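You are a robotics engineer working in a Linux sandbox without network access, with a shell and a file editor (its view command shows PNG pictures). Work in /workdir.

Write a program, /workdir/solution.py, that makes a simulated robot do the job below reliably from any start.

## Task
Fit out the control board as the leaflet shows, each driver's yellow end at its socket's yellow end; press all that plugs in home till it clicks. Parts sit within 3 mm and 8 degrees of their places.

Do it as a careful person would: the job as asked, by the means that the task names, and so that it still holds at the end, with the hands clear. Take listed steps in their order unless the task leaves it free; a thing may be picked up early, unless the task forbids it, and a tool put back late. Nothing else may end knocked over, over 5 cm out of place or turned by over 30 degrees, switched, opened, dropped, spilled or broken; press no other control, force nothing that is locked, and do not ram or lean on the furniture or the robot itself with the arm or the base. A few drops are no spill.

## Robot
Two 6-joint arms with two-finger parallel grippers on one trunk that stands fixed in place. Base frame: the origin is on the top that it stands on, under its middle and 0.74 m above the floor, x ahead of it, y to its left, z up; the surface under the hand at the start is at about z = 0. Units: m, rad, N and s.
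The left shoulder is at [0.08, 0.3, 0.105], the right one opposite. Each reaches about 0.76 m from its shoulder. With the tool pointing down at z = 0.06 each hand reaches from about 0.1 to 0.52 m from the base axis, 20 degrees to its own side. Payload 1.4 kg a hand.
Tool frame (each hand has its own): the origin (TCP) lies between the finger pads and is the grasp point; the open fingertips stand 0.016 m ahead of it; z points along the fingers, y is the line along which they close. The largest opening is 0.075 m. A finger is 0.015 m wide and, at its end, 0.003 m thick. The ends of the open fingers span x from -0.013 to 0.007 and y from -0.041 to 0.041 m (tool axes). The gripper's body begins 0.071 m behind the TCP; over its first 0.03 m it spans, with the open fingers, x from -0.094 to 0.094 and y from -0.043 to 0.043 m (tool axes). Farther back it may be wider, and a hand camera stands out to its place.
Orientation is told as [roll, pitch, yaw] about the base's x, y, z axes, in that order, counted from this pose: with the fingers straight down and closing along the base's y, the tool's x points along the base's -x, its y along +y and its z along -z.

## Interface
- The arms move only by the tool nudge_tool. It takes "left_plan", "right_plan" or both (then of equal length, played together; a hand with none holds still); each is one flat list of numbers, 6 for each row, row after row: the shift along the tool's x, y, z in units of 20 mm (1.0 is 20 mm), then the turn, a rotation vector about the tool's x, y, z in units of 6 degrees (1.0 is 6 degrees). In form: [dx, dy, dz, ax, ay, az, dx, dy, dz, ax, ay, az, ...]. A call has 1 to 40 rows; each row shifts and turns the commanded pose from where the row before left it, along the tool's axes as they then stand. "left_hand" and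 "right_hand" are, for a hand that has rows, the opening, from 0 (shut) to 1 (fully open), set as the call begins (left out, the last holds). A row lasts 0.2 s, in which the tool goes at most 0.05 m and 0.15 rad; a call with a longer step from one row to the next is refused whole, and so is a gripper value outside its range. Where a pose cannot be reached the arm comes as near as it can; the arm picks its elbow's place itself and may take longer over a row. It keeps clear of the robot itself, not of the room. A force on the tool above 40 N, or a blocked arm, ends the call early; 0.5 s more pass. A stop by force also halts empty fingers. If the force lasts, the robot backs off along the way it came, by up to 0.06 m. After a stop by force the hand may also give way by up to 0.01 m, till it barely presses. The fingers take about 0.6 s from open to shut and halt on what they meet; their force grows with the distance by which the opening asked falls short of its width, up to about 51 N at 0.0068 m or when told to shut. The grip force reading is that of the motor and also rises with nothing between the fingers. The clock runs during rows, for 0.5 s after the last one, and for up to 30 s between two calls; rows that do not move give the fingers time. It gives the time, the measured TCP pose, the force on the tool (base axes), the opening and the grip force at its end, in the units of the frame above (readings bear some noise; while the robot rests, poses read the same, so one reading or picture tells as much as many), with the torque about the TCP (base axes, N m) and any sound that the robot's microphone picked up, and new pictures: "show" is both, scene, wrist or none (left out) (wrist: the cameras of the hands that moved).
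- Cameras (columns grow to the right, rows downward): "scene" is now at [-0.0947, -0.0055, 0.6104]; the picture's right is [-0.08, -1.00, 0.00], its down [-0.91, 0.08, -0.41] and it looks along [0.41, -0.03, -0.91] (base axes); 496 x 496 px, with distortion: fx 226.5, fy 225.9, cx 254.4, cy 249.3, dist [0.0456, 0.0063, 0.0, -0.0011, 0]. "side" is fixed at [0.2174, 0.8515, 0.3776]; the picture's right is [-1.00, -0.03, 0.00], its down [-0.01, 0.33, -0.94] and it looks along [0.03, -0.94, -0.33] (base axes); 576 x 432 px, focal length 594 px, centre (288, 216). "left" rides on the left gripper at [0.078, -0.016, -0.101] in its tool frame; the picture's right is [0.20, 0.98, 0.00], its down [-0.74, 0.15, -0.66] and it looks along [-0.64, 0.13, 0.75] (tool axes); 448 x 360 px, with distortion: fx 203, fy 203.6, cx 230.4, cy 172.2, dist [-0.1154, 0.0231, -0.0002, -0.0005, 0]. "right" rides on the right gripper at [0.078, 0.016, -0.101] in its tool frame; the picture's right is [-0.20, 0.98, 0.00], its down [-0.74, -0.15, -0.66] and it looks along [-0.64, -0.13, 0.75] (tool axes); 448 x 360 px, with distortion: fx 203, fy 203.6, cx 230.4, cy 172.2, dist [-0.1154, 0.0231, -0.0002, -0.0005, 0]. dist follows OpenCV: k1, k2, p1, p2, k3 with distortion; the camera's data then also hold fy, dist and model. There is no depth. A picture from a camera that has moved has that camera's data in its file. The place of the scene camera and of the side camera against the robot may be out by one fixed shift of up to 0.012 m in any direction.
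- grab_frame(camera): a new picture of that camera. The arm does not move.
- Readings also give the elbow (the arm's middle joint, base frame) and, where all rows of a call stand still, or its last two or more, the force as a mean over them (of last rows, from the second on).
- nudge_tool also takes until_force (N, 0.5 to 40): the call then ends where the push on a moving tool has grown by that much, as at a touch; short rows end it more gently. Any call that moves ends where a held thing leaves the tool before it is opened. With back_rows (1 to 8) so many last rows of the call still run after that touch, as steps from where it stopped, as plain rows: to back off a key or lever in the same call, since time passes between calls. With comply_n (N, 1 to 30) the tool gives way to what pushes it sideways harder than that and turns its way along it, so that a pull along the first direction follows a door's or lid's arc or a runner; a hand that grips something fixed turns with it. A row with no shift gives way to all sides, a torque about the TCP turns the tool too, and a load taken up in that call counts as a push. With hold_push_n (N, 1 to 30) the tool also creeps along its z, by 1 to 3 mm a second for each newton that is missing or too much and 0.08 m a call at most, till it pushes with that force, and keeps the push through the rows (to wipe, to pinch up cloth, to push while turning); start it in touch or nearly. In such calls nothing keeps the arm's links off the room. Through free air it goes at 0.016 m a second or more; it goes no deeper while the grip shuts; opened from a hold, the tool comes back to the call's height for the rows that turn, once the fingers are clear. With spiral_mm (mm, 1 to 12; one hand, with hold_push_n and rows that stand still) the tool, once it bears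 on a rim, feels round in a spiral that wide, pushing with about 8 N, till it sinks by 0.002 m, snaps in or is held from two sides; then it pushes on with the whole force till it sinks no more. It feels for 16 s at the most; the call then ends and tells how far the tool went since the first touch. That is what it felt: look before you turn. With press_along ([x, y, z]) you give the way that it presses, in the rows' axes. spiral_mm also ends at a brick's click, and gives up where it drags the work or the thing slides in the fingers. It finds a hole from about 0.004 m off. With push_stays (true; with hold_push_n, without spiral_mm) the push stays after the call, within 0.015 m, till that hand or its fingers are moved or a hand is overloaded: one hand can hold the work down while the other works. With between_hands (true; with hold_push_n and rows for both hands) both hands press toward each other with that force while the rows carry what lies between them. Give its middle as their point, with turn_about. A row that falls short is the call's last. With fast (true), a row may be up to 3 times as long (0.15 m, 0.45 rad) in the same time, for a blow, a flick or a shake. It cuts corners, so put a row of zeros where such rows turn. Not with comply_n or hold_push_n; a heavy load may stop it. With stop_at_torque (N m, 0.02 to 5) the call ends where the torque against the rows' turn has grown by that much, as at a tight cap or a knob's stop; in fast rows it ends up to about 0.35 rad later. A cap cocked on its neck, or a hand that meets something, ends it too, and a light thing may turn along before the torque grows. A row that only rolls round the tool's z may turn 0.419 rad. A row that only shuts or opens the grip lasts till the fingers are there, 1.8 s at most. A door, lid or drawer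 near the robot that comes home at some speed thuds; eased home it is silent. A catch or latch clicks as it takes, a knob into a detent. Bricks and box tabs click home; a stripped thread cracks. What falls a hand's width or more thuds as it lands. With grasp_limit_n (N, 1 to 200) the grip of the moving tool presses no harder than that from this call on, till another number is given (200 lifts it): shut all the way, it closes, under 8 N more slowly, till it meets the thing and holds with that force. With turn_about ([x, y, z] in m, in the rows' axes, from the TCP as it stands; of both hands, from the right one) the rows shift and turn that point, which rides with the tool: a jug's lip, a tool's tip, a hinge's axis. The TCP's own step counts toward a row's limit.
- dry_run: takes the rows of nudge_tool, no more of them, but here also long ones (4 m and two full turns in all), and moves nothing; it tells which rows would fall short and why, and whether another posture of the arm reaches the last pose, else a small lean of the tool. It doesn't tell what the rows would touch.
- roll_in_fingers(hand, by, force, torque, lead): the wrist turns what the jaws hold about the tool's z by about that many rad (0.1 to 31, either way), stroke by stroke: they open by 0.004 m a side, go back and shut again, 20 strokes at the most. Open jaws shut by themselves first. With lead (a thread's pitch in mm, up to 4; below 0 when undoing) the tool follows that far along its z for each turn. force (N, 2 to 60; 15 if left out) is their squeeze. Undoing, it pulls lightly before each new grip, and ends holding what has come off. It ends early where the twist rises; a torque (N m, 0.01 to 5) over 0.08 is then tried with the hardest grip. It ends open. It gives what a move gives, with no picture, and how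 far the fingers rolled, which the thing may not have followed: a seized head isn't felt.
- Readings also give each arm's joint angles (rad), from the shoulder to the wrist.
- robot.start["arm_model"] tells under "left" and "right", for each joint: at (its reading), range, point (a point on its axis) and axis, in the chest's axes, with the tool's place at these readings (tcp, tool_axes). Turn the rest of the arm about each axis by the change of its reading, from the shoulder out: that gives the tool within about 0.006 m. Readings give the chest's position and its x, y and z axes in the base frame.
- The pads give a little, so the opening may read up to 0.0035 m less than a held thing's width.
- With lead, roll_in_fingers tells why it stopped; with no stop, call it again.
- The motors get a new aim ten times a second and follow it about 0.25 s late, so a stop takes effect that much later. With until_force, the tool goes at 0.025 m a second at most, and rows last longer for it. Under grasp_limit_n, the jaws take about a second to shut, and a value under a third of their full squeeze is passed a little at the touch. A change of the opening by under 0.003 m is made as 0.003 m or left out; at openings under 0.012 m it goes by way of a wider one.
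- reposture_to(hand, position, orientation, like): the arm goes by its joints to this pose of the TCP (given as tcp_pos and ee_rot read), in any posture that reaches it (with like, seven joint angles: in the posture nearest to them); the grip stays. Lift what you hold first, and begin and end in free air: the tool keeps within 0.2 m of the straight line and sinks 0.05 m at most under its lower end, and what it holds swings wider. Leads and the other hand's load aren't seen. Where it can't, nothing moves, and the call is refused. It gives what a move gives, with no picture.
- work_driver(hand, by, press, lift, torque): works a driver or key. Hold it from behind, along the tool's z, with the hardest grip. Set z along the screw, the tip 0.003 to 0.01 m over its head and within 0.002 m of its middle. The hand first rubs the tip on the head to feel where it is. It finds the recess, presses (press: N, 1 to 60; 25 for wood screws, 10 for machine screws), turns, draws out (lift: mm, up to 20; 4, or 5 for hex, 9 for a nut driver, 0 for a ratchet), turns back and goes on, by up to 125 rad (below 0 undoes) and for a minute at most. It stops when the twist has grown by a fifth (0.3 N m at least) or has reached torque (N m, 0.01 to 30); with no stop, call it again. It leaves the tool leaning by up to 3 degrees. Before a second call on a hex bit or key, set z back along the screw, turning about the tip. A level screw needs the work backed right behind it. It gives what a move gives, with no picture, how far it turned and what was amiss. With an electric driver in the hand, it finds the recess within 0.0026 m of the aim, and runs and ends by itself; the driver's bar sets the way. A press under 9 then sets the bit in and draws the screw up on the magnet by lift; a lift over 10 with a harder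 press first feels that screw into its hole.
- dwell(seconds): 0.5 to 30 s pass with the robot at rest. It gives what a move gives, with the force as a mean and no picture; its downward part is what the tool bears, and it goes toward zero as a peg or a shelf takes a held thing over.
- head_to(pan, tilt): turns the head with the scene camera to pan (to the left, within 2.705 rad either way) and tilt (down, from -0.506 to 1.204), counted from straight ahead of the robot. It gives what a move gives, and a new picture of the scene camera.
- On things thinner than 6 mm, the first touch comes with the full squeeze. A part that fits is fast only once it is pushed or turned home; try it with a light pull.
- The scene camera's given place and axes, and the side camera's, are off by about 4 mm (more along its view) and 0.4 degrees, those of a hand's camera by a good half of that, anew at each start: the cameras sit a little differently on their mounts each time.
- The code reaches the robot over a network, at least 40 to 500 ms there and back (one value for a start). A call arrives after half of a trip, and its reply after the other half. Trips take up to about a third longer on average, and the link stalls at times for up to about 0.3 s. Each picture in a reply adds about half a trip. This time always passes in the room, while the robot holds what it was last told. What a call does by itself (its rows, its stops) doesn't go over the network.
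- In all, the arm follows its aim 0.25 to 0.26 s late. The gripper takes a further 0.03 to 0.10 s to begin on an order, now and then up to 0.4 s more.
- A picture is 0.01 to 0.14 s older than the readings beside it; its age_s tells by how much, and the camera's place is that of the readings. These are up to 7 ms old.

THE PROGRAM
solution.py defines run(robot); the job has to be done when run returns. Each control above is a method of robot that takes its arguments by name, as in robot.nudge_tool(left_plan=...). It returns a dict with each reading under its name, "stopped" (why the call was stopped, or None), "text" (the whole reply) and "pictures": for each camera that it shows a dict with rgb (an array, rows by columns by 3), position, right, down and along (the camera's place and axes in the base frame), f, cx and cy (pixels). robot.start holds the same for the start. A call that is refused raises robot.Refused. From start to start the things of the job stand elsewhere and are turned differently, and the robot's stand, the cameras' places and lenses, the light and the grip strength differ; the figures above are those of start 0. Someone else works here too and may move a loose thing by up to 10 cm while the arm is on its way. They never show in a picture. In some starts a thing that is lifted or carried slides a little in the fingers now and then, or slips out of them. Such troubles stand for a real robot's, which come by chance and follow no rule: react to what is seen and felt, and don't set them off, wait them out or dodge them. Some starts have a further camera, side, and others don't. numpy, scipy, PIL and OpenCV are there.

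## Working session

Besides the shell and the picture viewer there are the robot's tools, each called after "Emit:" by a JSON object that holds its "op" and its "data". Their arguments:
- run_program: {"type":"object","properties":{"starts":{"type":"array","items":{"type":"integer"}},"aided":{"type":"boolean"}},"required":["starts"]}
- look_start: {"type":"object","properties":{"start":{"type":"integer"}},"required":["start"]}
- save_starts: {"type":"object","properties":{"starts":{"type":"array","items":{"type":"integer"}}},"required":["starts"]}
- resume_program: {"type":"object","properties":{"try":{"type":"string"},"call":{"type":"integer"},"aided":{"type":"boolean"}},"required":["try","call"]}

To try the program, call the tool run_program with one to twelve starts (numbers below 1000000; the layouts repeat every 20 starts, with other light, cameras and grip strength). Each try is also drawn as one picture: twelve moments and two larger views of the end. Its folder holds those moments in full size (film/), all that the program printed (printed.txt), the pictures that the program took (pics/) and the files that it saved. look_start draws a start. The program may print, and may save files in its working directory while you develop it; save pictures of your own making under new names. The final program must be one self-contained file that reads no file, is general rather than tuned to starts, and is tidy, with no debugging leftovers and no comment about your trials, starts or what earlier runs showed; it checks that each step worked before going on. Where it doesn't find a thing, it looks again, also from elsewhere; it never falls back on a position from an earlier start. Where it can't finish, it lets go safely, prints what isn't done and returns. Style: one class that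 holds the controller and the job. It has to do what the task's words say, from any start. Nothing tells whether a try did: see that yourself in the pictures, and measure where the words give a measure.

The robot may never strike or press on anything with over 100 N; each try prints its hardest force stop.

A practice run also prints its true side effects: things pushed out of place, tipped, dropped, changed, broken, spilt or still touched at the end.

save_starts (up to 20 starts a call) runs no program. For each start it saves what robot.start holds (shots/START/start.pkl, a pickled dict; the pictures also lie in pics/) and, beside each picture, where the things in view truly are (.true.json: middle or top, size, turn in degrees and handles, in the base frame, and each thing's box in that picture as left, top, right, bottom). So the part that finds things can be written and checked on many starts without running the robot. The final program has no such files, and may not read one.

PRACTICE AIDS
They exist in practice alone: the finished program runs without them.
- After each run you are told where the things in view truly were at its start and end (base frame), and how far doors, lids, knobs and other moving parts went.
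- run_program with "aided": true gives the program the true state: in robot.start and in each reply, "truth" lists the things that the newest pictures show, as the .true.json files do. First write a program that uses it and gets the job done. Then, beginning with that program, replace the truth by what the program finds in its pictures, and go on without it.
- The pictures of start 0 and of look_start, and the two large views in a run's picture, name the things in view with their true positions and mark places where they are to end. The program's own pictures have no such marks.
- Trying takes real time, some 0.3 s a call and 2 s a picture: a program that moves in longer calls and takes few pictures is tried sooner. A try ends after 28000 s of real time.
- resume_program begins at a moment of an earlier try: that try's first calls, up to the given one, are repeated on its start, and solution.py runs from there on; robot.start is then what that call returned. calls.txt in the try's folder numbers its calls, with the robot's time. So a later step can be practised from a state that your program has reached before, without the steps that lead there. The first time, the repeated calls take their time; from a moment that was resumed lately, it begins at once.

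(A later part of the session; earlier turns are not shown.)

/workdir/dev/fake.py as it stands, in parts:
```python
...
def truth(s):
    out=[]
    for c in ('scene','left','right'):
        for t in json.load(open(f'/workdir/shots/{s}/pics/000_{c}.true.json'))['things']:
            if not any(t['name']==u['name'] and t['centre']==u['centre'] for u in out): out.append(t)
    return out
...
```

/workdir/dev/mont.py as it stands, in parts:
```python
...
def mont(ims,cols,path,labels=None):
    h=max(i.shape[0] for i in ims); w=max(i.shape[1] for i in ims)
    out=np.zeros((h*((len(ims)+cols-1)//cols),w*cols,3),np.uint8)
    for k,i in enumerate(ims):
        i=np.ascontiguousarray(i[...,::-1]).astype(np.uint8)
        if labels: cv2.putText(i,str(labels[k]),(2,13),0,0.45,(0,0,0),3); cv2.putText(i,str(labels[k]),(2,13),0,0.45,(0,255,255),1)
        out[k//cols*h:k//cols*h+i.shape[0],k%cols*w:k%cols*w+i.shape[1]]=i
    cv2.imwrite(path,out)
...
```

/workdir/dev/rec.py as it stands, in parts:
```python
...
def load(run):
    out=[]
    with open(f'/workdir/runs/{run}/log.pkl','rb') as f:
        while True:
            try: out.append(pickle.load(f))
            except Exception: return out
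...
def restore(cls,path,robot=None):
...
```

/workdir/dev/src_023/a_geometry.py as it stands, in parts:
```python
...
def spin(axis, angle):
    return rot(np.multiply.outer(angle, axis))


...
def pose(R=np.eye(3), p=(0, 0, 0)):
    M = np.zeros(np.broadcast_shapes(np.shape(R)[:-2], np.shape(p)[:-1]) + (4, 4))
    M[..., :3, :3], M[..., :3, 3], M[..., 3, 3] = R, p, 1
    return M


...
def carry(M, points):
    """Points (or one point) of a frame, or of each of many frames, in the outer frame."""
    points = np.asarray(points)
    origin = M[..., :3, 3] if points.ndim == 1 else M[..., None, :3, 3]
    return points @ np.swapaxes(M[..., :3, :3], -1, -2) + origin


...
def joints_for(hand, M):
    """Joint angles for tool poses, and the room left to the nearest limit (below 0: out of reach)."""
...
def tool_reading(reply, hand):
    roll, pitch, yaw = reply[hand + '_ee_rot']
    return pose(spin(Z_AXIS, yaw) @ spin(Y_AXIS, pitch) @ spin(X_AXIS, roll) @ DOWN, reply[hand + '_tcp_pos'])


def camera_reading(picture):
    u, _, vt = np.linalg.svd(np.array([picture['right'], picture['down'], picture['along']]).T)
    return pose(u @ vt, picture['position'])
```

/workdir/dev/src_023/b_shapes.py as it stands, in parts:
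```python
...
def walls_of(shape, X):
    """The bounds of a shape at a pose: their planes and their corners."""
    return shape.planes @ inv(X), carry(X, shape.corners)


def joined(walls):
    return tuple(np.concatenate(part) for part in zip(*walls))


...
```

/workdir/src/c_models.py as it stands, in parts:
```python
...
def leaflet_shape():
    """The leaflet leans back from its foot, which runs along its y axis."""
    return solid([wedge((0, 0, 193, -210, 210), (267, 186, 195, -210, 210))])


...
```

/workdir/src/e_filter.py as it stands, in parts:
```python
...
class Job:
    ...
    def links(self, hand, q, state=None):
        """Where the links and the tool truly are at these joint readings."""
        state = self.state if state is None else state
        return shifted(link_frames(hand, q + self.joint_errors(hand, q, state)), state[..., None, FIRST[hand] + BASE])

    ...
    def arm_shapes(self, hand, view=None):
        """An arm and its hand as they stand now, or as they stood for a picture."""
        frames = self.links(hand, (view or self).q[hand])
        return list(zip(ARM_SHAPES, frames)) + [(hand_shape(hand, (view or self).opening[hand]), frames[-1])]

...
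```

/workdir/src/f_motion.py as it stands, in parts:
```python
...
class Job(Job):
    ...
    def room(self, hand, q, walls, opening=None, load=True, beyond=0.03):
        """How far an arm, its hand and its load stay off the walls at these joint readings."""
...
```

```bash
cd /workdir/dev; python3 - <<'E'
from rec import *
from l_job import *
import json,glob
d=json.load(open(glob.glob('/workdir/shots/17/pics/*scene*.true.json')[0])); t=d if isinstance(d,list) else d.get('things',d)
print([x for x in t if x['name']=='leaflet'])
j=restore(Job,'/workdir/runs/026_start117/job_end.pkl'); print(j.leaflet.X)
L=load('026_start117')
for k in (137,206):
    r=L[k][2]
    for h in HANDS: j.q[h]=joints_for(h,tool_reading(r,h))[0]
    j.opening={'left':.017,'right':0}
    q=j.q['right']; print('links',j.links('right',q)[:,:3,3])
    print('leaflet',j.room('right',q,walls_of(j.leaflet.shape,j.leaflet.X),beyond=.2),'left arm',j.room('right',q,joined([walls_of(*s) for s in j.arm_shapes('left')]),beyond=.2))
    print('left links',j.links('left',j.q['left'])[:,:3,3])
E
ls ../runs/026_start117/pics | head -5; ls ../runs/026_start117/pics | wc -l
```

```text
[{'name': 'leaflet', 'centre': [0.577, -0.034, 0.133], 'size': [0.42, 0.193, 0.265], 'yaw': -89.0, 'tilt': 0, 'foot_top_z': [0.0, 0.265], 'box': [159, 113, 305, 227]}]
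[[ 1.   -0.03  0.    0.48]
 [ 0.03  1.    0.   -0.04]
 [ 0.    0.    1.    0.  ]
 [ 0.    0.    0.    1.  ]]
links [[ 0.08 -0.3   0.1 ]
 [ 0.1  -0.3   0.1 ]
 [ 0.25 -0.27  0.32]
 [ 0.49 -0.23  0.25]
 [ 0.47 -0.23  0.17]
 [ 0.47 -0.23  0.17]
 [ 0.43 -0.11  0.05]]
leaflet 0.011515851020812987 left arm 0.05922391638159752
left links [[ 0.06  0.3   0.11]
 [ 0.06  0.28  0.11]
 [ 0.09  0.13  0.33]
 [ 0.14 -0.11  0.26]
 [ 0.14 -0.11  0.19]
 [ 0.14 -0.11  0.19]
 [ 0.18 -0.11  0.02]]
links [[ 0.08 -0.3   0.1 ]
 [ 0.1  -0.3   0.1 ]
 [ 0.26 -0.27  0.31]
 [ 0.5  -0.23  0.25]
 [ 0.48 -0.23  0.18]
 [ 0.48 -0.23  0.18]
 [ 0.44 -0.11  0.06]]
leaflet 0.018610949516296386 left arm 0.061802055686712265
left links [[ 0.06  0.3   0.11]
 [ 0.06  0.28  0.11]
 [ 0.09  0.13  0.33]
 [ 0.14 -0.11  0.26]
 [ 0.14 -0.11  0.19]
 [ 0.14 -0.11  0.19]
 [ 0.18 -0.11  0.02]]
000_left.json
000_left.png
000_right.json
000_right.png
000_scene.json
200
```

View /workdir/runs/026_start117/film/09_726s.png

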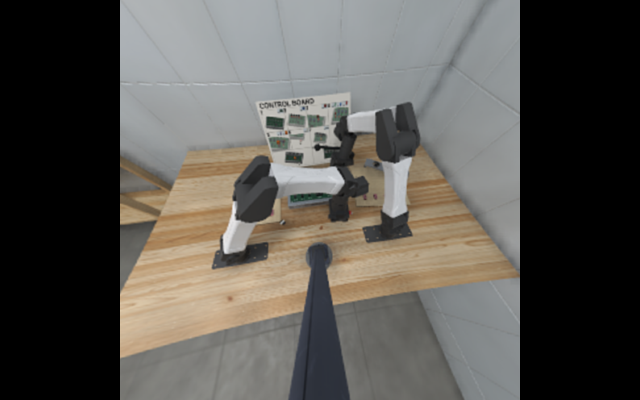

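```bash
cd /workdir/dev; ls ../shots/*/pics/*side.png | head -12; cat mont.py | head -40; cat tleaf.py | head -30
```

```text
../shots/0/pics/000_side.png
../shots/1/pics/000_side.png
../shots/10/pics/000_side.png
../shots/11/pics/000_side.png
../shots/12/pics/000_side.png
../shots/13/pics/000_side.png
../shots/14/pics/000_side.png
../shots/15/pics/000_side.png
../shots/16/pics/000_side.png
../shots/17/pics/000_side.png
../shots/18/pics/000_side.png
../shots/19/pics/000_side.png
import sys,pickle,cv2,numpy as np
def mont(ims,cols,path,labels=None):
    h=max(i.shape[0] for i in ims); w=max(i.shape[1] for i in ims)
    out=np.zeros((h*((len(ims)+cols-1)//cols),w*cols,3),np.uint8)
    for k,i in enumerate(ims):
        i=np.ascontiguousarray(i[...,::-1]).astype(np.uint8)
        if labels: cv2.putText(i,str(labels[k]),(2,13),0,0.45,(0,0,0),3); cv2.putText(i,str(labels[k]),(2,13),0,0.45,(0,255,255),1)
        out[k//cols*h:k//cols*h+i.shape[0],k%cols*w:k%cols*w+i.shape[1]]=i
    cv2.imwrite(path,out)
def zoom(im,f): return cv2.resize(im,None,fx=f,fy=f,interpolation=cv2.INTER_CUBIC)
def overlay(j,v,things=None,f=2,window=None,hands=True):
    from d_vision import render,inv,crop
    lens=v.lens; w=np.array([(0,0),lens.size]) if window is None else window
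    im=cv2.resize(np.clip(crop(v.rgb,w),0,255).astype(np.uint8),None,fx=f,fy=f,interpolation=cv2.INTER_CUBIC); C=inv(j.camera(v))
    for t in things or j.things:
        if t.X is None or t.name=='leaflet': continue
        k,_=render(lens,w,t.shape,C@j.where(t),j.others(v,t)); k=cv2.resize(k,im.shape[1::-1],interpolation=cv2.INTER_NEAREST)
        e=np.zeros(k.shape,bool); e[1:]|=(k[1:]!=k[:-1])&(k[1:]!=1)&(k[:-1]!=1); e[:,1:]|=(k[:,1:]!=k[:,:-1])&(k[:,1:]!=1)&(k[:,:-1]!=1)
        im[e]=im[e]*.35+np.array((0,255,255))*.65
    return im
from fake import *
from g_survey import *
for s in range(20):
    st=pickle.load(open(f'/workdir/shots/{s}/start.pkl','rb')); j=Job(); j.setup(Record(start=st)); j.log=lambda *a:None
    tr=truth(s); j.balance('scene',st['pictures']['scene']); v=j.view_of('scene',st['pictures']['scene']); ok=j.find_board(v); j.find_leaflet(v)
    X=j.leaflet.X@pose(p=[.0965+.008,0,0]); t=[t for t in tr if t['name']=='leaflet']; b=[t for t in tr if t['name']=='control board'][0]
    print(s,ok,int(norm(j.board.X[:2,3]-b['centre'][:2])*1e3),*([((X[:3,3]-t[0]['centre'])[:2]*1e3).astype(int),round(np.degrees(turn_of(X[:3,:3])[2])-90-t[0]['yaw'])] if t else []),end=' | ')
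```

```bash
cd /workdir/dev; python3 - <<'E'
from fake import *
from g_survey import *
from mont import mont
ims=[]
for s in (17,10,12,0):
    st=pickle.load(open(f'/workdir/shots/{s}/start.pkl','rb')); t=[t for t in truth(s) if t['name']=='leaflet'][0]
    X=pose(spin(Z_AXIS,np.radians(t['yaw']+90)),[*t['centre'][:2],0])@pose(p=[-.0965,0,0])
    p=st['pictures']['side']; C=inv(camera_reading(p)); im=p['rgb'].copy()
    P=carry(C@X,leaflet_shape().verts); px=P[:,:2]/P[:,2:]*p['f']+[p['cx'],p['cy']]
    for a in range(8):
        for b in range(a):
            if bin(a^b).count('1')==1: cv2.line(im,tuple(px[a].astype(int)),tuple(px[b].astype(int)),(0,255,255),1)
    ims.append(im)
mont(ims,2,'/workdir/v/a.png')
E
```

```text
(no output)
```

View /workdir/v/a.png

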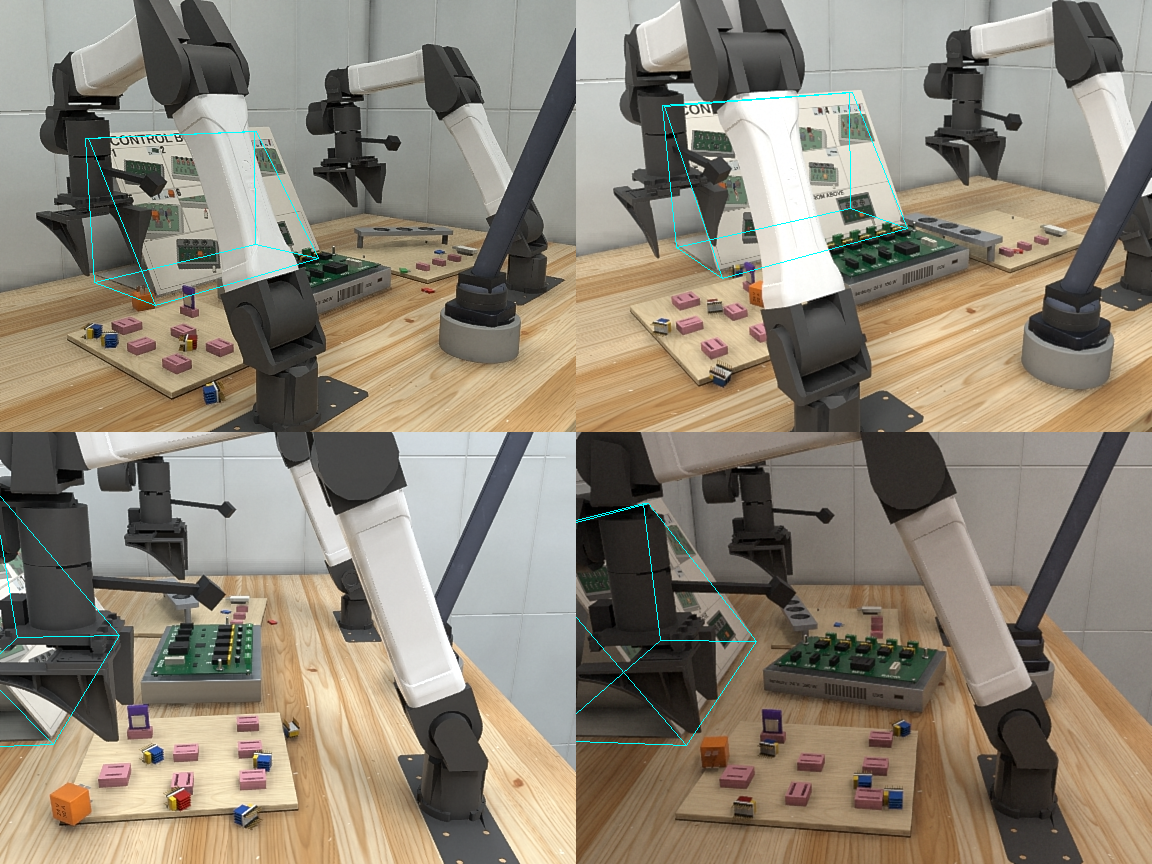

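```bash
cd /workdir; wc -l src/*.py; cat src/k_plug.py
```

```text
   204 src/a_geometry.py
   108 src/b_shapes.py
   183 src/c_models.py
   420 src/d_vision.py
   237 src/e_filter.py
   204 src/f_motion.py
   113 src/g_survey.py
   228 src/h_parts.py
   175 src/i_grasps.py
   241 src/j_handle.py
   281 src/k_plug.py
    98 src/l_job.py
  2492 total
from j_handle import *

SEARCH_GRID = np.stack(np.meshgrid(*[np.arange(-16, 17) * 0.00025] * 2), -1)
PLAY = dict(driver=1.1, fuse=1.1, relay=1, radio=0.7, stick=0.7, bridge=0.8)
IN_MOUTH, HOME, MOST_STRAIN, SKEWED = 0.003, 0.002, 0.15, 0.12 * Y_AXIS
FEELING, BRIDGE_FORCES = np.array([0, 0, -4.0]), [8, 13]
# Pitch, yaw and force with which a level plug is rocked home.
ROCKING = [(0, 0, 8), (0, 0, 12), (0, 0, 15), (0.1, 0, 17), (-0.1, 0, 17), (0, 0.07, 18), (0, -0.07, 18),
           (0.16, 0, 19), (-0.16, 0, 19), (0, 0, 19)]


class Job(Job):
    # ------------------------------------------------------------ pressing

    def press(self, hand, point, way, travel, forces):
        """Moves the tool along a way and presses there ever harder, till it clicks or gives way. The push stays."""
        clicks, touch = self.clicks, self.joints(hand, shifted(self.tool(hand), way * travel))[0]
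        path, bend = self.leg(hand, self.q[hand], touch, 0.004), strain(hand, touch, point, way)
        for force in forces:
            aim = touch + force * bend
            if joint_room(aim) < 0.01 or norm((tool_at(hand, aim) - tool_at(hand, touch))[:3, 3]) > MOST_STRAIN:
                self.log('STRAINED', force, joint_room(aim))
                break
            stopped = self.exert(hand, np.r_[path, self.leg(hand, path[-1], aim, 0.008, 0.04)[1:], [aim] * 2], force)
            gone, path = gap(self.tool(hand), self.links(hand, touch)[-1], point), aim[None]
            self.log('press', hand, force, np.array(self.reply.get(hand + '_mean force', 0)), gone * 1e3, self.reply.get('heard', ''),
                     np.array(self.reply[OTHER[hand] + '_contact_force']) if self.backer else '')
            if stopped or self.clicks > clicks or norm(gone[:3]) > 0.012:
                break
        return Record(hand=hand, touch=touch, bend=bend)

    def fingertips(self, hand, points, along, push, depth, walls, extra=0, other=None):
        """The best pose, in the board's frame, for shut fingers to push on one of these points; it must be free at a depth."""
        R, way = facing(along) @ spin(Z_AXIS, self.rng.uniform(-np.pi, np.pi, len(points))), unit(push)
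        tips = TIP + np.clip((way @ R)[:, :1] * 0.03, -0.004, 0.004) * X_AXIS
        M = pose(R, points - (R @ tips[..., None])[..., 0])
        q, reach = self.joints(hand, np.array([shifted(M, depth * way), shifted(M, -0.03 * way)]))
        aim = strain(hand, q[0], points, push)
        cost = 2 * norm(aim) + pinch_cost(reach.min(0), 0.25) + extra
        order = [k for k in np.argsort(cost) if reach[:, k].min() > 0.05 and joint_room(q[0, k] + aim[k]) > 0.03]
        other = joined([walls_of(*shape) for shape in self.arm_shapes(OTHER[hand], other)])
        for first in range(0, len(order), 60):
            some = np.array(order[first:first + 60])
            room = np.minimum(self.room(hand, q[:, some], walls, 0, False), self.room(hand, q[:, some], other, 0, False) - 0.022).min(0)
            if room.max() > 0.002:
                k = some[np.argmin(np.where(room > 0.002, cost[some] + pinch_cost(room, 0.008), np.inf))]
                return Record(cost=cost[k], hand=hand, q=q[0, k], M=inv(self.board.X) @ M[k], point=carry(inv(M[k]), points[k]))
        return Record(cost=np.inf)

    def press_with_tips(self, tips, part, way, forces):
        """Brings shut fingers to where they are to press, looking on the way, and presses."""
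        self.fingers(tips.hand, 0)
        self.approach(tips.hand, shifted(self.board.X @ tips.M, -0.008 * way), -0.017 * way)
        for off in (0.008, 0.004):
            self.look(tips.hand, part)
            self.settle(tips.hand, shifted(self.board.X @ tips.M, -off * way), 0.001)
        return self.press(tips.hand, carry(self.tool(tips.hand), tips.point), way, 0.005, forces)

    def backing(self, hand, seat, q, count=4000):
        """How a hand can back the control board against a level push into a seat, with the other arm at a posture."""
        aside = self.rng.uniform(-0.06, 0.025, count)
        spots = np.c_[seat[0, 3] + aside, np.full(count, -seat[1, 3]), self.rng.uniform(0.014, 0.026, count)]
        other = Record(q={OTHER[hand]: q}, opening={OTHER[hand]: 0.02})
        return self.fingertips(hand, carry(self.board.X, spots), 0.35 * self.rng.normal(size=(count, 3)) - Z_AXIS,
                               12 * (self.board.X @ seat)[:3, 2], -0.009, self.walls(None), 20 * abs(aside), other)

    def back_board(self, hand, part, seat, q):
        tips = self.backing(hand, seat, q)
        self.log('hold', hand, tips.cost, tips.M[:3, 3] if np.isfinite(tips.cost) else '')
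        if not np.isfinite(tips.cost):
            raise Setback(f'the {hand} hand cannot back the control board')
        self.backer = self.press_with_tips(tips, part, (self.board.X @ seat)[:3, 2], [BACKING])

    # ------------------------------------------------------------ plugging a part in

    def tool_for(self, part, seat, lift, aside=(0, 0)):
        """The tool's pose that puts its part over the seat."""
        return self.board.X @ seat @ pose(p=[*aside, lift]) @ inv(part.X)

    def on_seat(self, part, seat):
        """A part's pose in the frame of its seat."""
        return inv(self.board.X @ seat) @ self.where(part)

    def rise(self, part, seat):
        """How far a part's highest side still stands off its seat."""
        return carry(self.on_seat(part, seat), part.shape.verts * [1, 1, 0])[:, 2].max()

    def sunk(self, part, seat, depth=IN_MOUTH, aside=0.005):
        """Whether a part's plug is at least so deep in the socket."""
        off = gap(self.on_seat(part, seat), np.eye(4), np.zeros(3))
        return self.rise(part, seat) < part.shape.plug - depth and norm(off[:3] * [1, 1, 0.2]) < aside and norm(off[3:]) < 60 * aside

    def touched(self, part, seat, height, axes):
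        """Takes in that a part is felt to stand at a height over its seat, as far as these of the seat's axes go."""
        X, ways = seat @ pose(p=height * Z_AXIS), np.pad(seat[:3, axes], ((0, 3), (0, 0))) / 0.0006
        self.loosen(part, IN_FINGERS / 2)
        self.fuse(part, self.board, Record(X=X, info=ways @ ways.T, pull=np.zeros(6)), carry(X, -part.shape.plug * Z_AXIS))

    def likeliest(self, part, seat, misses):
        """Where to aim beside the seat, when the part did not go in with the tool at these poses in the seat's frame."""
        cov = seat[:3, :2].T @ self.belief(part, self.board, pivot=seat[:3, 3]).cov[:3, :3] @ seat[:3, :2]
        cov += (0.0004 + 0.00015 * len(misses)) ** 2 * np.eye(2)
        chance = np.exp(-(SEARCH_GRID @ np.linalg.inv(cov) * SEARCH_GRID).sum(-1) / 2)
        for M in misses:
            chance *= 1 - 0.9 * np.exp(-(norm(SEARCH_GRID - (M @ part.X)[:2, 3]) / MM / PLAY[part.shape.kind]) ** 4)
        return SEARCH_GRID.reshape(-1, 2)[blur(chance, 2).argmax()]

    def push(self, part, travel, forces):
        hand, X = part.holder, self.where(part)
        self.press(hand, X[:3, 3], -X[:3, 2], travel, forces)
        self.ease(hand)

    def elbow_room(self, part, seat, lift, aside=(0, 0)):
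        """The room that a hand has when it holds its part over a seat."""
        q, reach = self.joints(part.holder, self.tool_for(part, seat, lift, aside))
        return self.room(part.holder, q, self.walls(None, [part]), load=False) - (reach < 0)

    def hover(self, part, seat, lift, aside=(0, 0), within=0.001):
        """Holds a part over its seat, provided that the hand, as it now holds the part, has room to plug it in."""
        if self.elbow_room(part, seat, 0, aside) < -0.0025:
            raise Setback(f'the {part.name} sits askew in the fingers')
        self.settle(part.holder, self.tool_for(part, seat, part.shape.plug + lift, aside), within, 6)

    def enter(self, part, seat, aside):
        """Sets a held part lightly on its socket, and again if it lands wide of the aim."""
        for _ in range(4):
            self.hover(part, seat, 0.0015, aside, 0.0005)
            self.push(part, np.clip(self.on_seat(part, seat)[2, 3] - part.shape.plug + 0.0025, 0.002, 0.008), [5])
            self.log('PECK', aside * 1e3, gap(self.on_seat(part, seat), np.eye(4), np.zeros(3)) * 1e3)
            wide = norm(self.on_seat(part, seat)[:2, 3] - aside)
            if wide < 0.8 * MM * PLAY[part.shape.kind] or self.sunk(part, seat):
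                break
        if wide > 0.005:
            raise Setback(f'the {part.name} is held off its socket')

    def tip_of(self, part, seat):
        """Where a plug's end is, in the frame of its socket's mouth."""
        return carry(self.on_seat(part, seat), -part.shape.plug * Z_AXIS)

    def lean(self, part, seat, aim, turn, force, rows=3):
        """Leads a plug's end toward an aim while it presses with a force; tells where it gets. All is in the seat's frame."""
        hand, mouth = part.holder, self.board.X @ seat
        X = mouth @ pose(rot(turn), aim)
        q = self.joints(hand, X @ pose(p=part.shape.plug * Z_AXIS) @ inv(part.X))[0]
        q = bent(hand, q, strain(hand, q, X[:3, 3], mouth[:3, :3] @ force))
        if self.exert(hand, np.linspace(self.aims.get(hand, self.q[hand]), q, rows + 1), -force[2]):
            raise Setback(f'the {part.name} is held off its socket')
        self.log('LEAN', np.array(aim) * 1e3, turn * 10, np.array(force), 'at', self.tip_of(part, seat) * 1e3, turn_of(self.on_seat(part, seat)[:3, :3]) * 10,
                 mouth[:3, :3].T @ self.reply[hand + '_contact_force'], norm(np.array(self.reply[OTHER[hand] + '_contact_force'])), self.reply.get('heard', ''))
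        return self.tip_of(part, seat)

    def stroke(self, part, seat, reach, side):
        """Strokes one edge of a level plug up and down its wall; tells the aim at which the socket has caught it, or None."""
        hand, aim, skew = part.holder, -0.0025 * side * X_AXIS, side * SKEWED
        self.settle(hand, self.tool_for(part, seat @ pose(rot(skew), aim), part.shape.plug + 0.003), 0.001, 6)
        lag = 0.002 + 3 * strain(hand, self.q[hand], (self.board.X @ seat)[:3, 3], Z_AXIS) ** 2 @ JOINT_STIFFNESS
        self.log('FEEL', 'lag', lag * 1e3, 'up', (self.board.X @ seat)[2, 1], 'side', side)
        first = tip = self.lean(part, seat, aim, skew, FEELING, 5)
        for way in (1, -1, 1):
            aim[1] = tip[1]
            while way * tip[1] < reach or tip[2] < first[2] - 0.0007 and way * tip[1] < reach + 0.002:
                aim[1] += way * lag / 4
                tip = self.lean(part, seat, aim, skew, FEELING)
                if way * (aim - tip)[1] > lag or tip[2] < first[2] - 0.003:
                    return tip * [1, 1, 0] + way * lag / 2 * Y_AXIS
        return None

    def feel_in(self, part, seat, reach):
        """Lets the socket catch one edge of a level plug, draws the rest in sideways and straightens it; tells whether it could."""
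        side = max((1, -1), key=lambda side: self.elbow_room(part, seat @ pose(rot(side * SKEWED)), part.shape.plug - IN_MOUTH))
        aim = self.stroke(part, seat, reach, side)
        if aim is None:
            return False
        for k, force in enumerate((1, 1.5, 2, 2.5)):
            tip = self.lean(part, seat, aim - 0.002 * (k % 2) * Y_AXIS, side * SKEWED, FEELING + side * force * X_AXIS)
            aim[0] = tip[0]
            if side * tip[0] > reach:
                break
        tip = self.lean(part, seat, tip * [1, 1, 0], 0 * SKEWED, 1.5 * FEELING + side * X_AXIS, 5)
        self.log('FELT', True, gap(self.on_seat(part, seat), np.eye(4), np.zeros(3)) * 1e3)
        return norm(tip[:2]) < reach + 0.005 and tip[2] > -0.018

    def rock_in(self, part, seat):
        """Presses and rocks a level plug that has been felt into its socket, till it clicks or slips off."""
        clicks = self.clicks
        self.touched(part, seat, self.on_seat(part, seat)[2, 3], [0, 1])
        self.log('TOUCHED', gap(self.on_seat(part, seat), np.eye(4), np.zeros(3)) * 1e3)
        tip = first = self.tip_of(part, seat)
        for pitch, yaw, force in ROCKING:
            tip = self.lean(part, seat, tip * Z_AXIS, np.array([pitch, yaw, 0]), -force * Z_AXIS, 6)
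            if self.clicks > clicks or norm((tip - first) * [1, 1, 0.4]) > 0.007:
                break

    def tug(self, part):
        """Pulls lightly at a held part; tells how far it rose."""
        X = self.where(part)
        self.press(part.holder, X[:3, 3], X[:3, 2], 0.008, [4])
        self.log('PULL', (self.where(part) - X)[:3, 3] @ X[:3, 2] * 1e3)
        return (self.where(part) - X)[:3, 3] @ X[:3, 2]

    def drive_in(self, part, seat, eyes, forces):
        """Pushes a part that has been set on its socket; tells whether the socket has taken it."""
        clicks = self.clicks
        self.push(part, 0, forces)
        if self.clicks > clicks:
            return True
        for eye in eyes:
            self.look(eye, part)
        self.log('SEAT', gap(self.on_seat(part, seat), np.eye(4), np.zeros(3)) * 1e3, self.rise(part, seat) * 1e3)
        if part.shape.kind == 'bridge' and self.sunk(part, seat):
            return True
        risen = self.tug(part)
        if risen > 0.005:
            self.touched(part, seat, part.shape.plug + risen, [2])
        self.ease(part.holder)
        return risen < 0.005

    def plug_down(self, part, seat, sure):
        """Tries a part on an upright socket at one likely spot after another; tells whether it went in."""
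        hand, eyes, misses = part.holder, [part.holder], []
        for attempt in range(6):
            if attempt == bool(sure) and self.watch(part):
                self.look(OTHER[hand], part)
                eyes.append(OTHER[hand])
            self.enter(part, seat, self.likeliest(part, seat, misses))
            misses.append(inv(self.board.X @ seat) @ self.tool(hand))
            forces = BRIDGE_FORCES if part.shape.kind == 'bridge' else [10, 14, 18, 22] if attempt % 2 == 0 else [14, 18, 22, 26]
            if self.drive_in(part, seat, eyes, forces):
                return True
        return False

    def plug_level(self, part, seat):
        """Feels a part into a socket in the board's side while the other hand backs the board; tells whether it went in."""
        hand, clicks = part.holder, self.clicks
        self.back_board(OTHER[hand], part, seat, self.q[hand])
        for reach in (0.004, 0.006, 0.008):
            if self.feel_in(part, seat, reach) and self.clicks == clicks:
                self.rock_in(part, seat)
            self.ease(hand)
            self.loosen(self.board, ON_TABLE / 25)
            if self.clicks > clicks:
                return True
            self.loosen(part, IN_FINGERS)
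            self.settle(hand, shifted(self.tool(hand), (0.005 - self.tip_of(part, seat)[2]) * self.where(part)[:3, 2]), 0.002)
            self.look(hand, part)
            self.hover(part, seat, 0.004)
        return False

    def plug_in(self, part, seat):
        """Brings a held part to its socket, finds the way in, presses and lets go; tells whether it clicked."""
        hand, level = part.holder, part.shape.kind == 'stick'
        clicks, self.trying = self.clicks, (hand, inv(part.X))
        self.rest(OTHER[hand])
        self.approach(hand, self.tool_for(part, seat, part.shape.plug + 0.004), 0.035 * Z_AXIS)
        self.look(hand, part)
        if level and self.watch(part):
            self.look(OTHER[hand], part)
        self.hover(part, seat, 0.004)
        sure = self.look(hand, part).board and part.shape.kind != 'bridge'
        if not (self.plug_level(part, seat) if level else self.plug_down(part, seat, sure)):
            raise Setback(f'the {part.name} does not go in')
        self.let_go(part, 'board')
        return self.clicks > clicks

    def press_home(self, part, seat):
        """Presses on the top of a part that stands in its socket; tells the hand that did, and whether it clicked."""
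        for hand in HANDS:
            self.rest(hand)
        way, clicks, top = -(self.board.X @ seat)[:3, 2], self.clicks, carry(self.where(part), part.shape.top)
        walls, depth = self.walls(None, [part]), max(self.rise(part, seat), 0) + 0.001
        along = way + 0.25 * self.rng.normal(size=(1500, 3))
        forces = BRIDGE_FORCES if part.shape.kind == 'bridge' else [12, 18, 22, 26]
        options = [self.fingertips(hand, np.tile(top, (1500, 1)), along, forces[-2] * way, depth, walls) for hand in HANDS]
        tips = min(options, key=lambda tips: tips.cost)
        if not np.isfinite(tips.cost):
            raise Setback(f'no hand can press on the {part.name}')
        hand = tips.hand
        self.press_with_tips(tips, part, way, forces)
        self.ease(hand)
        self.settle(hand, shifted(self.tool(hand), -0.025 * way), tries=1)
        return hand, self.clicks > clicks
```

```bash
cd /workdir; cat src/a_geometry.py src/b_shapes.py
```

```text
"""Fits out the control board with two arms.

Everything is found by matching drawn models against the pictures. One Kalman filter holds the places of all
things and the errors of both arms. A part that lies the wrong way for its socket is passed from hand to hand
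till one hand can plug it in. Models are written in mm; all else is in m, rad and N.
"""
from contextlib import suppress

import cv2
import numpy as np

F32 = np.float32
MM = 1e-3
X_AXIS, Y_AXIS, Z_AXIS = np.eye(3)
SKEW = -np.cross(np.eye(3)[:, None], np.eye(3)).reshape(3, 9)
DOWN = np.diag([-1.0, 1.0, -1.0])


class Record:
    """Named values."""

    def __init__(self, **values):
        vars(self).update(values)


# ---------------------------------------------------------------- poses

def norm(v):
    return np.linalg.norm(v, axis=-1)


def unit(v):
    return np.asarray(v, float) / norm(v)[..., None]


def rot(v):
    """Rotation matrices of rotation vectors."""
    v = np.asarray(v, float)
    angle = norm(v)[..., None, None] + 1e-12
    cross = (v @ SKEW).reshape(v.shape + (3,))
    return np.eye(3) + np.sin(angle) / angle * cross + (1 - np.cos(angle)) / angle ** 2 * (cross @ cross)


def spin(axis, angle):
    return rot(np.multiply.outer(angle, axis))


def turn_of(R):
    """Rotation vectors of rotation matrices."""
    vectors = [cv2.Rodrigues(r)[0] for r in np.reshape(R, (-1, 3, 3))]
    return np.reshape(vectors, R.shape[:-1])


def facing(d):
    """A rotation whose z axis is d."""
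    d = unit(d)
    x = unit(np.cross(np.where(abs(d[..., 1:2]) < 0.9, Y_AXIS, X_AXIS), d))
    return np.stack([x, np.cross(d, x), d], -1)


def pose(R=np.eye(3), p=(0, 0, 0)):
    M = np.zeros(np.broadcast_shapes(np.shape(R)[:-2], np.shape(p)[:-1]) + (4, 4))
    M[..., :3, :3], M[..., :3, 3], M[..., 3, 3] = R, p, 1
    return M


def shifted(M, d):
    return pose(M[..., :3, :3], M[..., :3, 3] + d)


def inv(M):
    R = np.swapaxes(M[..., :3, :3], -1, -2)
    return pose(R, -(R @ M[..., :3, 3:])[..., 0])


def carry(M, points):
    """Points (or one point) of a frame, or of each of many frames, in the outer frame."""
    points = np.asarray(points)
    origin = M[..., :3, 3] if points.ndim == 1 else M[..., None, :3, 3]
    return points @ np.swapaxes(M[..., :3, :3], -1, -2) + origin


def twist(d, pivot):
    """The motion that turns by d[3:] about the pivot and shifts by d[:3]."""
    R = rot(d[..., 3:])
    return pose(R, d[..., :3] + pivot - R @ pivot)


def gap(A, B, pivot):
    """The twist about the pivot that takes B to A."""
    D = A @ inv(B)
    return np.concatenate([carry(D, pivot) - pivot, turn_of(D[..., :3, :3])], -1)


def straight(A, B, step=0.03, turn=0.12):
    """Poses on the straight way from A to B."""
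    d = gap(B, A, A[:3, 3])
    rows = max(1, int(np.ceil(max(norm(d[:3]) / step, norm(d[3:]) / turn))))
    return twist(np.linspace(0, 1, rows + 1)[:, None] * d, A[:3, 3]) @ A


def scatter(shift, turn, R=np.eye(3)):
    """Covariance of a twist with these deviations along the axes of R."""
    axes = np.kron(np.eye(2), R)
    return axes @ np.diag(np.r_[np.broadcast_to(shift, 3), np.broadcast_to(turn, 3)] ** 2) @ axes.T


def cheapest_way(cost):
    """The cheapest chain of at most six steps from node 0 to node 1, or None."""
    total, ways = cost[0].copy(), [[0, k] for k in range(len(cost))]
    for _ in range(5):
        longer = total[:, None] + cost
        ways = [ways[j] + [k] if longer[j, k] < total[k] else ways[k] for k, j in enumerate(longer.argmin(0))]
        total = np.minimum(total, longer.min(0))
    return ways[1] if np.isfinite(total[1]) else None


# ---------------------------------------------------------------- arms

HANDS = ('left', 'right')
OTHER = {'left': 'right', 'right': 'left'}
SIDE = {'left': 1, 'right': -1}
SHOULDER, UPPER_ARM, FOREARM, WRIST = 0.02, 0.264, 0.25224, 0.074
TOOL = np.array([0.044, 0, 0.1663])
JOINT_AXES = np.array([Z_AXIS, Y_AXIS, Y_AXIS, Y_AXIS, X_AXIS, Z_AXIS])
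LINKS = np.array([SHOULDER * X_AXIS, UPPER_ARM * Z_AXIS, FOREARM * Z_AXIS, WRIST * Z_AXIS, 0 * Z_AXIS, TOOL])
LINK_MASSES = np.array([0, 1.3, 0.9, 0.45, 0.35, 0.7])
JOINT_LOW = np.array([-2.5, -1.5359, 0.25, -1.2957, -1.45, -2.0595])
JOINT_HIGH = np.array([2.5, 2.0595, 2.8141, 1.7760, 1.45, 2.0595])
JOINT_STIFFNESS = np.array([80, 80, 80, 10, 10, 10])
FULL_OPENING = 0.075


def arm_base(hand):
    return np.array([0.06, 0.3 * SIDE[hand], 0.105])


def link_frames(hand, q):
    """The frames at the six joints, each turned with its link, and last that of the tool."""
    turns, M, frames = pose(rot(q[..., None] * JOINT_AXES)), pose(p=arm_base(hand)), []
    for k, link in enumerate(pose(p=LINKS)):
        frames.append(M @ turns[..., k, :, :])
        M = frames[-1] @ link
    return np.stack(frames + [M], -3)


def tool_at(hand, q):
    return link_frames(hand, q)[..., -1, :, :]


def joints_for(hand, M):
    """Joint angles for tool poses, and the room left to the nearest limit (below 0: out of reach)."""
    R = M[..., :3, :3]
    wrist, z = M[..., :3, 3] - R @ TOOL - arm_base(hand), R[..., 2]
    swing = np.arctan2(wrist[..., 1], wrist[..., 0])
    c, s = np.cos(swing), np.sin(swing)
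    pitch = np.arctan2(-c * z[..., 0] - s * z[..., 1], -z[..., 2]) + np.pi
    yaw = np.arcsin(np.clip(s * z[..., 0] - c * z[..., 1], -1, 1))
    axis = np.stack([c * np.cos(pitch), s * np.cos(pitch), -np.sin(pitch)], -1)
    roll = -np.arctan2((axis * R[..., 1]).sum(-1), (axis * R[..., 0]).sum(-1))
    out = norm(wrist[..., :2]) - SHOULDER - WRIST * np.sin(pitch)
    up = wrist[..., 2] - WRIST * np.cos(pitch)
    stretch = (out ** 2 + up ** 2 - UPPER_ARM ** 2 - FOREARM ** 2) / (2 * UPPER_ARM * FOREARM)
    elbow = np.arccos(np.clip(stretch, -1, 1))
    lift = np.arctan2(out, up) - np.arctan2(FOREARM * np.sin(elbow), UPPER_ARM + FOREARM * np.cos(elbow))
    q = np.stack([swing, lift, elbow, pitch - lift - elbow, yaw, roll], -1)
    return q, joint_room(q) - np.maximum(stretch - 1, 0)


def gravity_torques(hand, q):
    frames = link_frames(hand, q)
    joints = frames[..., :6, :3, 3]
    centres = joints + (frames[..., :6, :3, :3] @ (LINKS / 2)[..., None])[..., 0]
    moment = np.cumsum((centres * LINK_MASSES[:, None])[..., ::-1, :], -2)[..., ::-1, :]
    lever = moment - joints * np.cumsum(LINK_MASSES[::-1])[::-1, None]
    axes = (frames[..., :6, :3, :3] @ JOINT_AXES[..., None])[..., 0]
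    return 9.81 * (axes[..., 1] * lever[..., 0] - axes[..., 0] * lever[..., 1])


def strain(hand, q, point, force):
    """How far the joints' aims must lie beyond a posture for a point to press with a force."""
    frames = link_frames(hand, q)[..., :6, :3, :]
    axes = (frames[..., :3] @ JOINT_AXES[..., None])[..., 0]
    return np.cross(axes, point[..., None, :] - frames[..., 3]) @ force / JOINT_STIFFNESS


def joint_room(q):
    return np.minimum(q - JOINT_LOW, JOINT_HIGH - q).min(-1)


def rows_for(path):
    """The plan of nudge_tool that leads along tool poses."""
    steps = inv(path[:-1]) @ path[1:]
    return np.c_[steps[:, :3, 3] / 0.02, turn_of(steps[:, :3, :3]) / np.radians(6)]


def tool_reading(reply, hand):
    roll, pitch, yaw = reply[hand + '_ee_rot']
    return pose(spin(Z_AXIS, yaw) @ spin(Y_AXIS, pitch) @ spin(X_AXIS, roll) @ DOWN, reply[hand + '_tcp_pos'])


def camera_reading(picture):
    u, _, vt = np.linalg.svd(np.array([picture['right'], picture['down'], picture['along']]).T)
    return pose(u @ vt, picture['position'])
from a_geometry import *


# ---------------------------------------------------------------- shapes

PAINT = dict(
    unknown=(0, 0, 0), blue=(42, 80, 138), red=(150, 33, 27), yellow=(185, 140, 36), white=(190, 170, 148),
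    black=(46, 39, 32), gold=(135, 98, 40), steel=(168, 152, 134), orange=(200, 99, 36), purple=(80, 46, 104),
    green=(58, 141, 71), scarlet=(196, 56, 50), pcb=(45, 95, 60), case=(150, 150, 155), slot=(15, 15, 15),
    cream=(205, 195, 170), terminal=(65, 135, 80), pink=(195, 118, 122), grey=(130, 120, 110),
    ply=(225, 186, 140), paper=(218, 193, 166), wood=(205, 160, 115), ivory=(218, 196, 172), finger=(62, 58, 55),
    shield=(160, 130, 96), grain=(190, 134, 88))


def span(centre, size):
    return centre - size / 2, centre + size / 2


def piece(verts, normals, sides, paint):
    verts, normals = np.array(verts) * MM, unit(normals)
    return Record(verts=verts, normals=normals, offsets=(verts @ normals.T).max(0), sides=sides, paint=paint)


def wedge(low, high, paint='unknown'):
    """The body between two rectangles, each (z, x0, x1, y0, y1)."""
    k = np.subtract(high[1:], low[1:]) / (high[0] - low[0])
    normals = [[-1, 0, k[0]], [1, 0, -k[1]], [0, -1, k[2]], [0, 1, -k[3]], [0, 0, -1], [0, 0, 1]]
    return piece([[x, y, r[0]] for r in (low, high) for x in r[1:3] for y in r[3:]], normals, range(6), paint)


def block(x, y, z, paint='unknown'):
    return wedge((z[0], *x, *y), (z[1], *x, *y), paint)


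def bevelled(x, y, z, bevel, paint):
    corners = block(x, y, z).verts / MM
    inward = np.sign(corners.mean(0) - corners) * bevel
    normals = sorted((n for n in np.array([*np.ndindex(3, 3, 3)]) - 1 if 0 < n @ n < 3), key=norm)
    return piece(np.vstack([corners + inward * (1 - axis) for axis in np.eye(3)]), normals, range(18), paint)


def rod(x, y, radius, z, paint, faces=10):
    angles = np.arange(faces) * 2 * np.pi / faces
    corner = radius / np.sqrt(np.sinc(2 / faces))
    verts = [[x + corner * np.cos(a), y + corner * np.sin(a), h] for a in angles + np.pi / faces for h in z]
    normals = np.r_[np.c_[np.cos(angles), np.sin(angles), 0 * angles], [-Z_AXIS, Z_AXIS]]
    return piece(verts, normals, [6] * faces + [4, 5], paint)


def solid(pieces, bounds=None, **more):
    """A shape of convex pieces; bounds are six-sided pieces that stand for it in collision checks.

    Faces of one paint that look the same way share a key, as they share their shade. Key 0 is the background,
    key 1 what cannot be predicted.
    """
    keys = [('wood', -1), ('unknown', 0)]
    for p in pieces:
        own = [(p.paint, side * (p.paint != 'unknown')) for side in p.sides]
        keys += [k for k in dict.fromkeys(own) if k not in keys]
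        p.ids = np.array([keys.index(k) for k in own], np.uint8)
    verts = np.vstack([p.verts for p in pieces])
    middle = (verts.min(0) + verts.max(0)) / 2
    names = sorted({k[0] for k in keys[2:]})
    bounds = bounds or pieces
    shape = Record(
        pieces=pieces, keys=keys, verts=verts, middle=middle, radius=norm(verts - middle).max(), names=names,
        firsts=np.cumsum([0] + [len(p.verts) for p in pieces[:-1]]), stencils=None, grasps=None,
        colours=np.array([PAINT[k[0]] for k in keys], F32),
        named=np.array([[paint == name and side >= 0 for name in names] for paint, side in keys], F32),
        planes=np.array([np.c_[p.normals, -p.offsets] for p in bounds]), corners=np.array([p.verts for p in bounds]))
    if 'kind' in more:
        shape.skin = skin(shape.corners, shape.radius / 6)
        shape.top = Z_AXIS * verts[:, 2].max()
        shape.core = middle - Z_AXIS * verts[:, 2].min() / 2
    vars(shape).update(more)
    return shape


def walls_of(shape, X):
    """The bounds of a shape at a pose: their planes and their corners."""
    return shape.planes @ inv(X), carry(X, shape.corners)


def joined(walls):
    return tuple(np.concatenate(part) for part in zip(*walls))


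def clearance(walls, points, radii=0, beyond=0.03):
    """How far each set of balls stays off the walls, counted up to a distance."""
    planes, corners = walls
    flat = points.reshape(-1, 3)
    reach = beyond + np.max(radii)
    near = ((corners.min(1) < flat.max(0) + reach) & (corners.max(1) > flat.min(0) - reach)).all(1)
    coords, room = np.vstack([flat.T, np.ones(len(flat))]).astype(F32), np.full(len(flat), reach, F32)
    for sides in planes[near].astype(F32):
        np.minimum(room, (sides @ coords).max(0), out=room)
    return np.minimum((room.reshape(points.shape[:-1]) - radii).min(-1), beyond)


def skin(corners, step):
    """Points on the surface of six-sided pieces."""
    points = []
    for c in np.reshape(corners, (-1, 2, 2, 2, 3)):
        counts = [int(norm(np.diff(c, axis=k)).max() / step) + 2 for k in range(3)]
        w = [np.linspace([1, 0], [0, 1], n) for n in counts]
        inner = np.pad(np.ones(np.subtract(counts, 2), bool), 1)
        points.append(np.einsum('ai,bj,ck,ijkd->abcd', *w, c)[~inner])
    return np.vstack(points)
```

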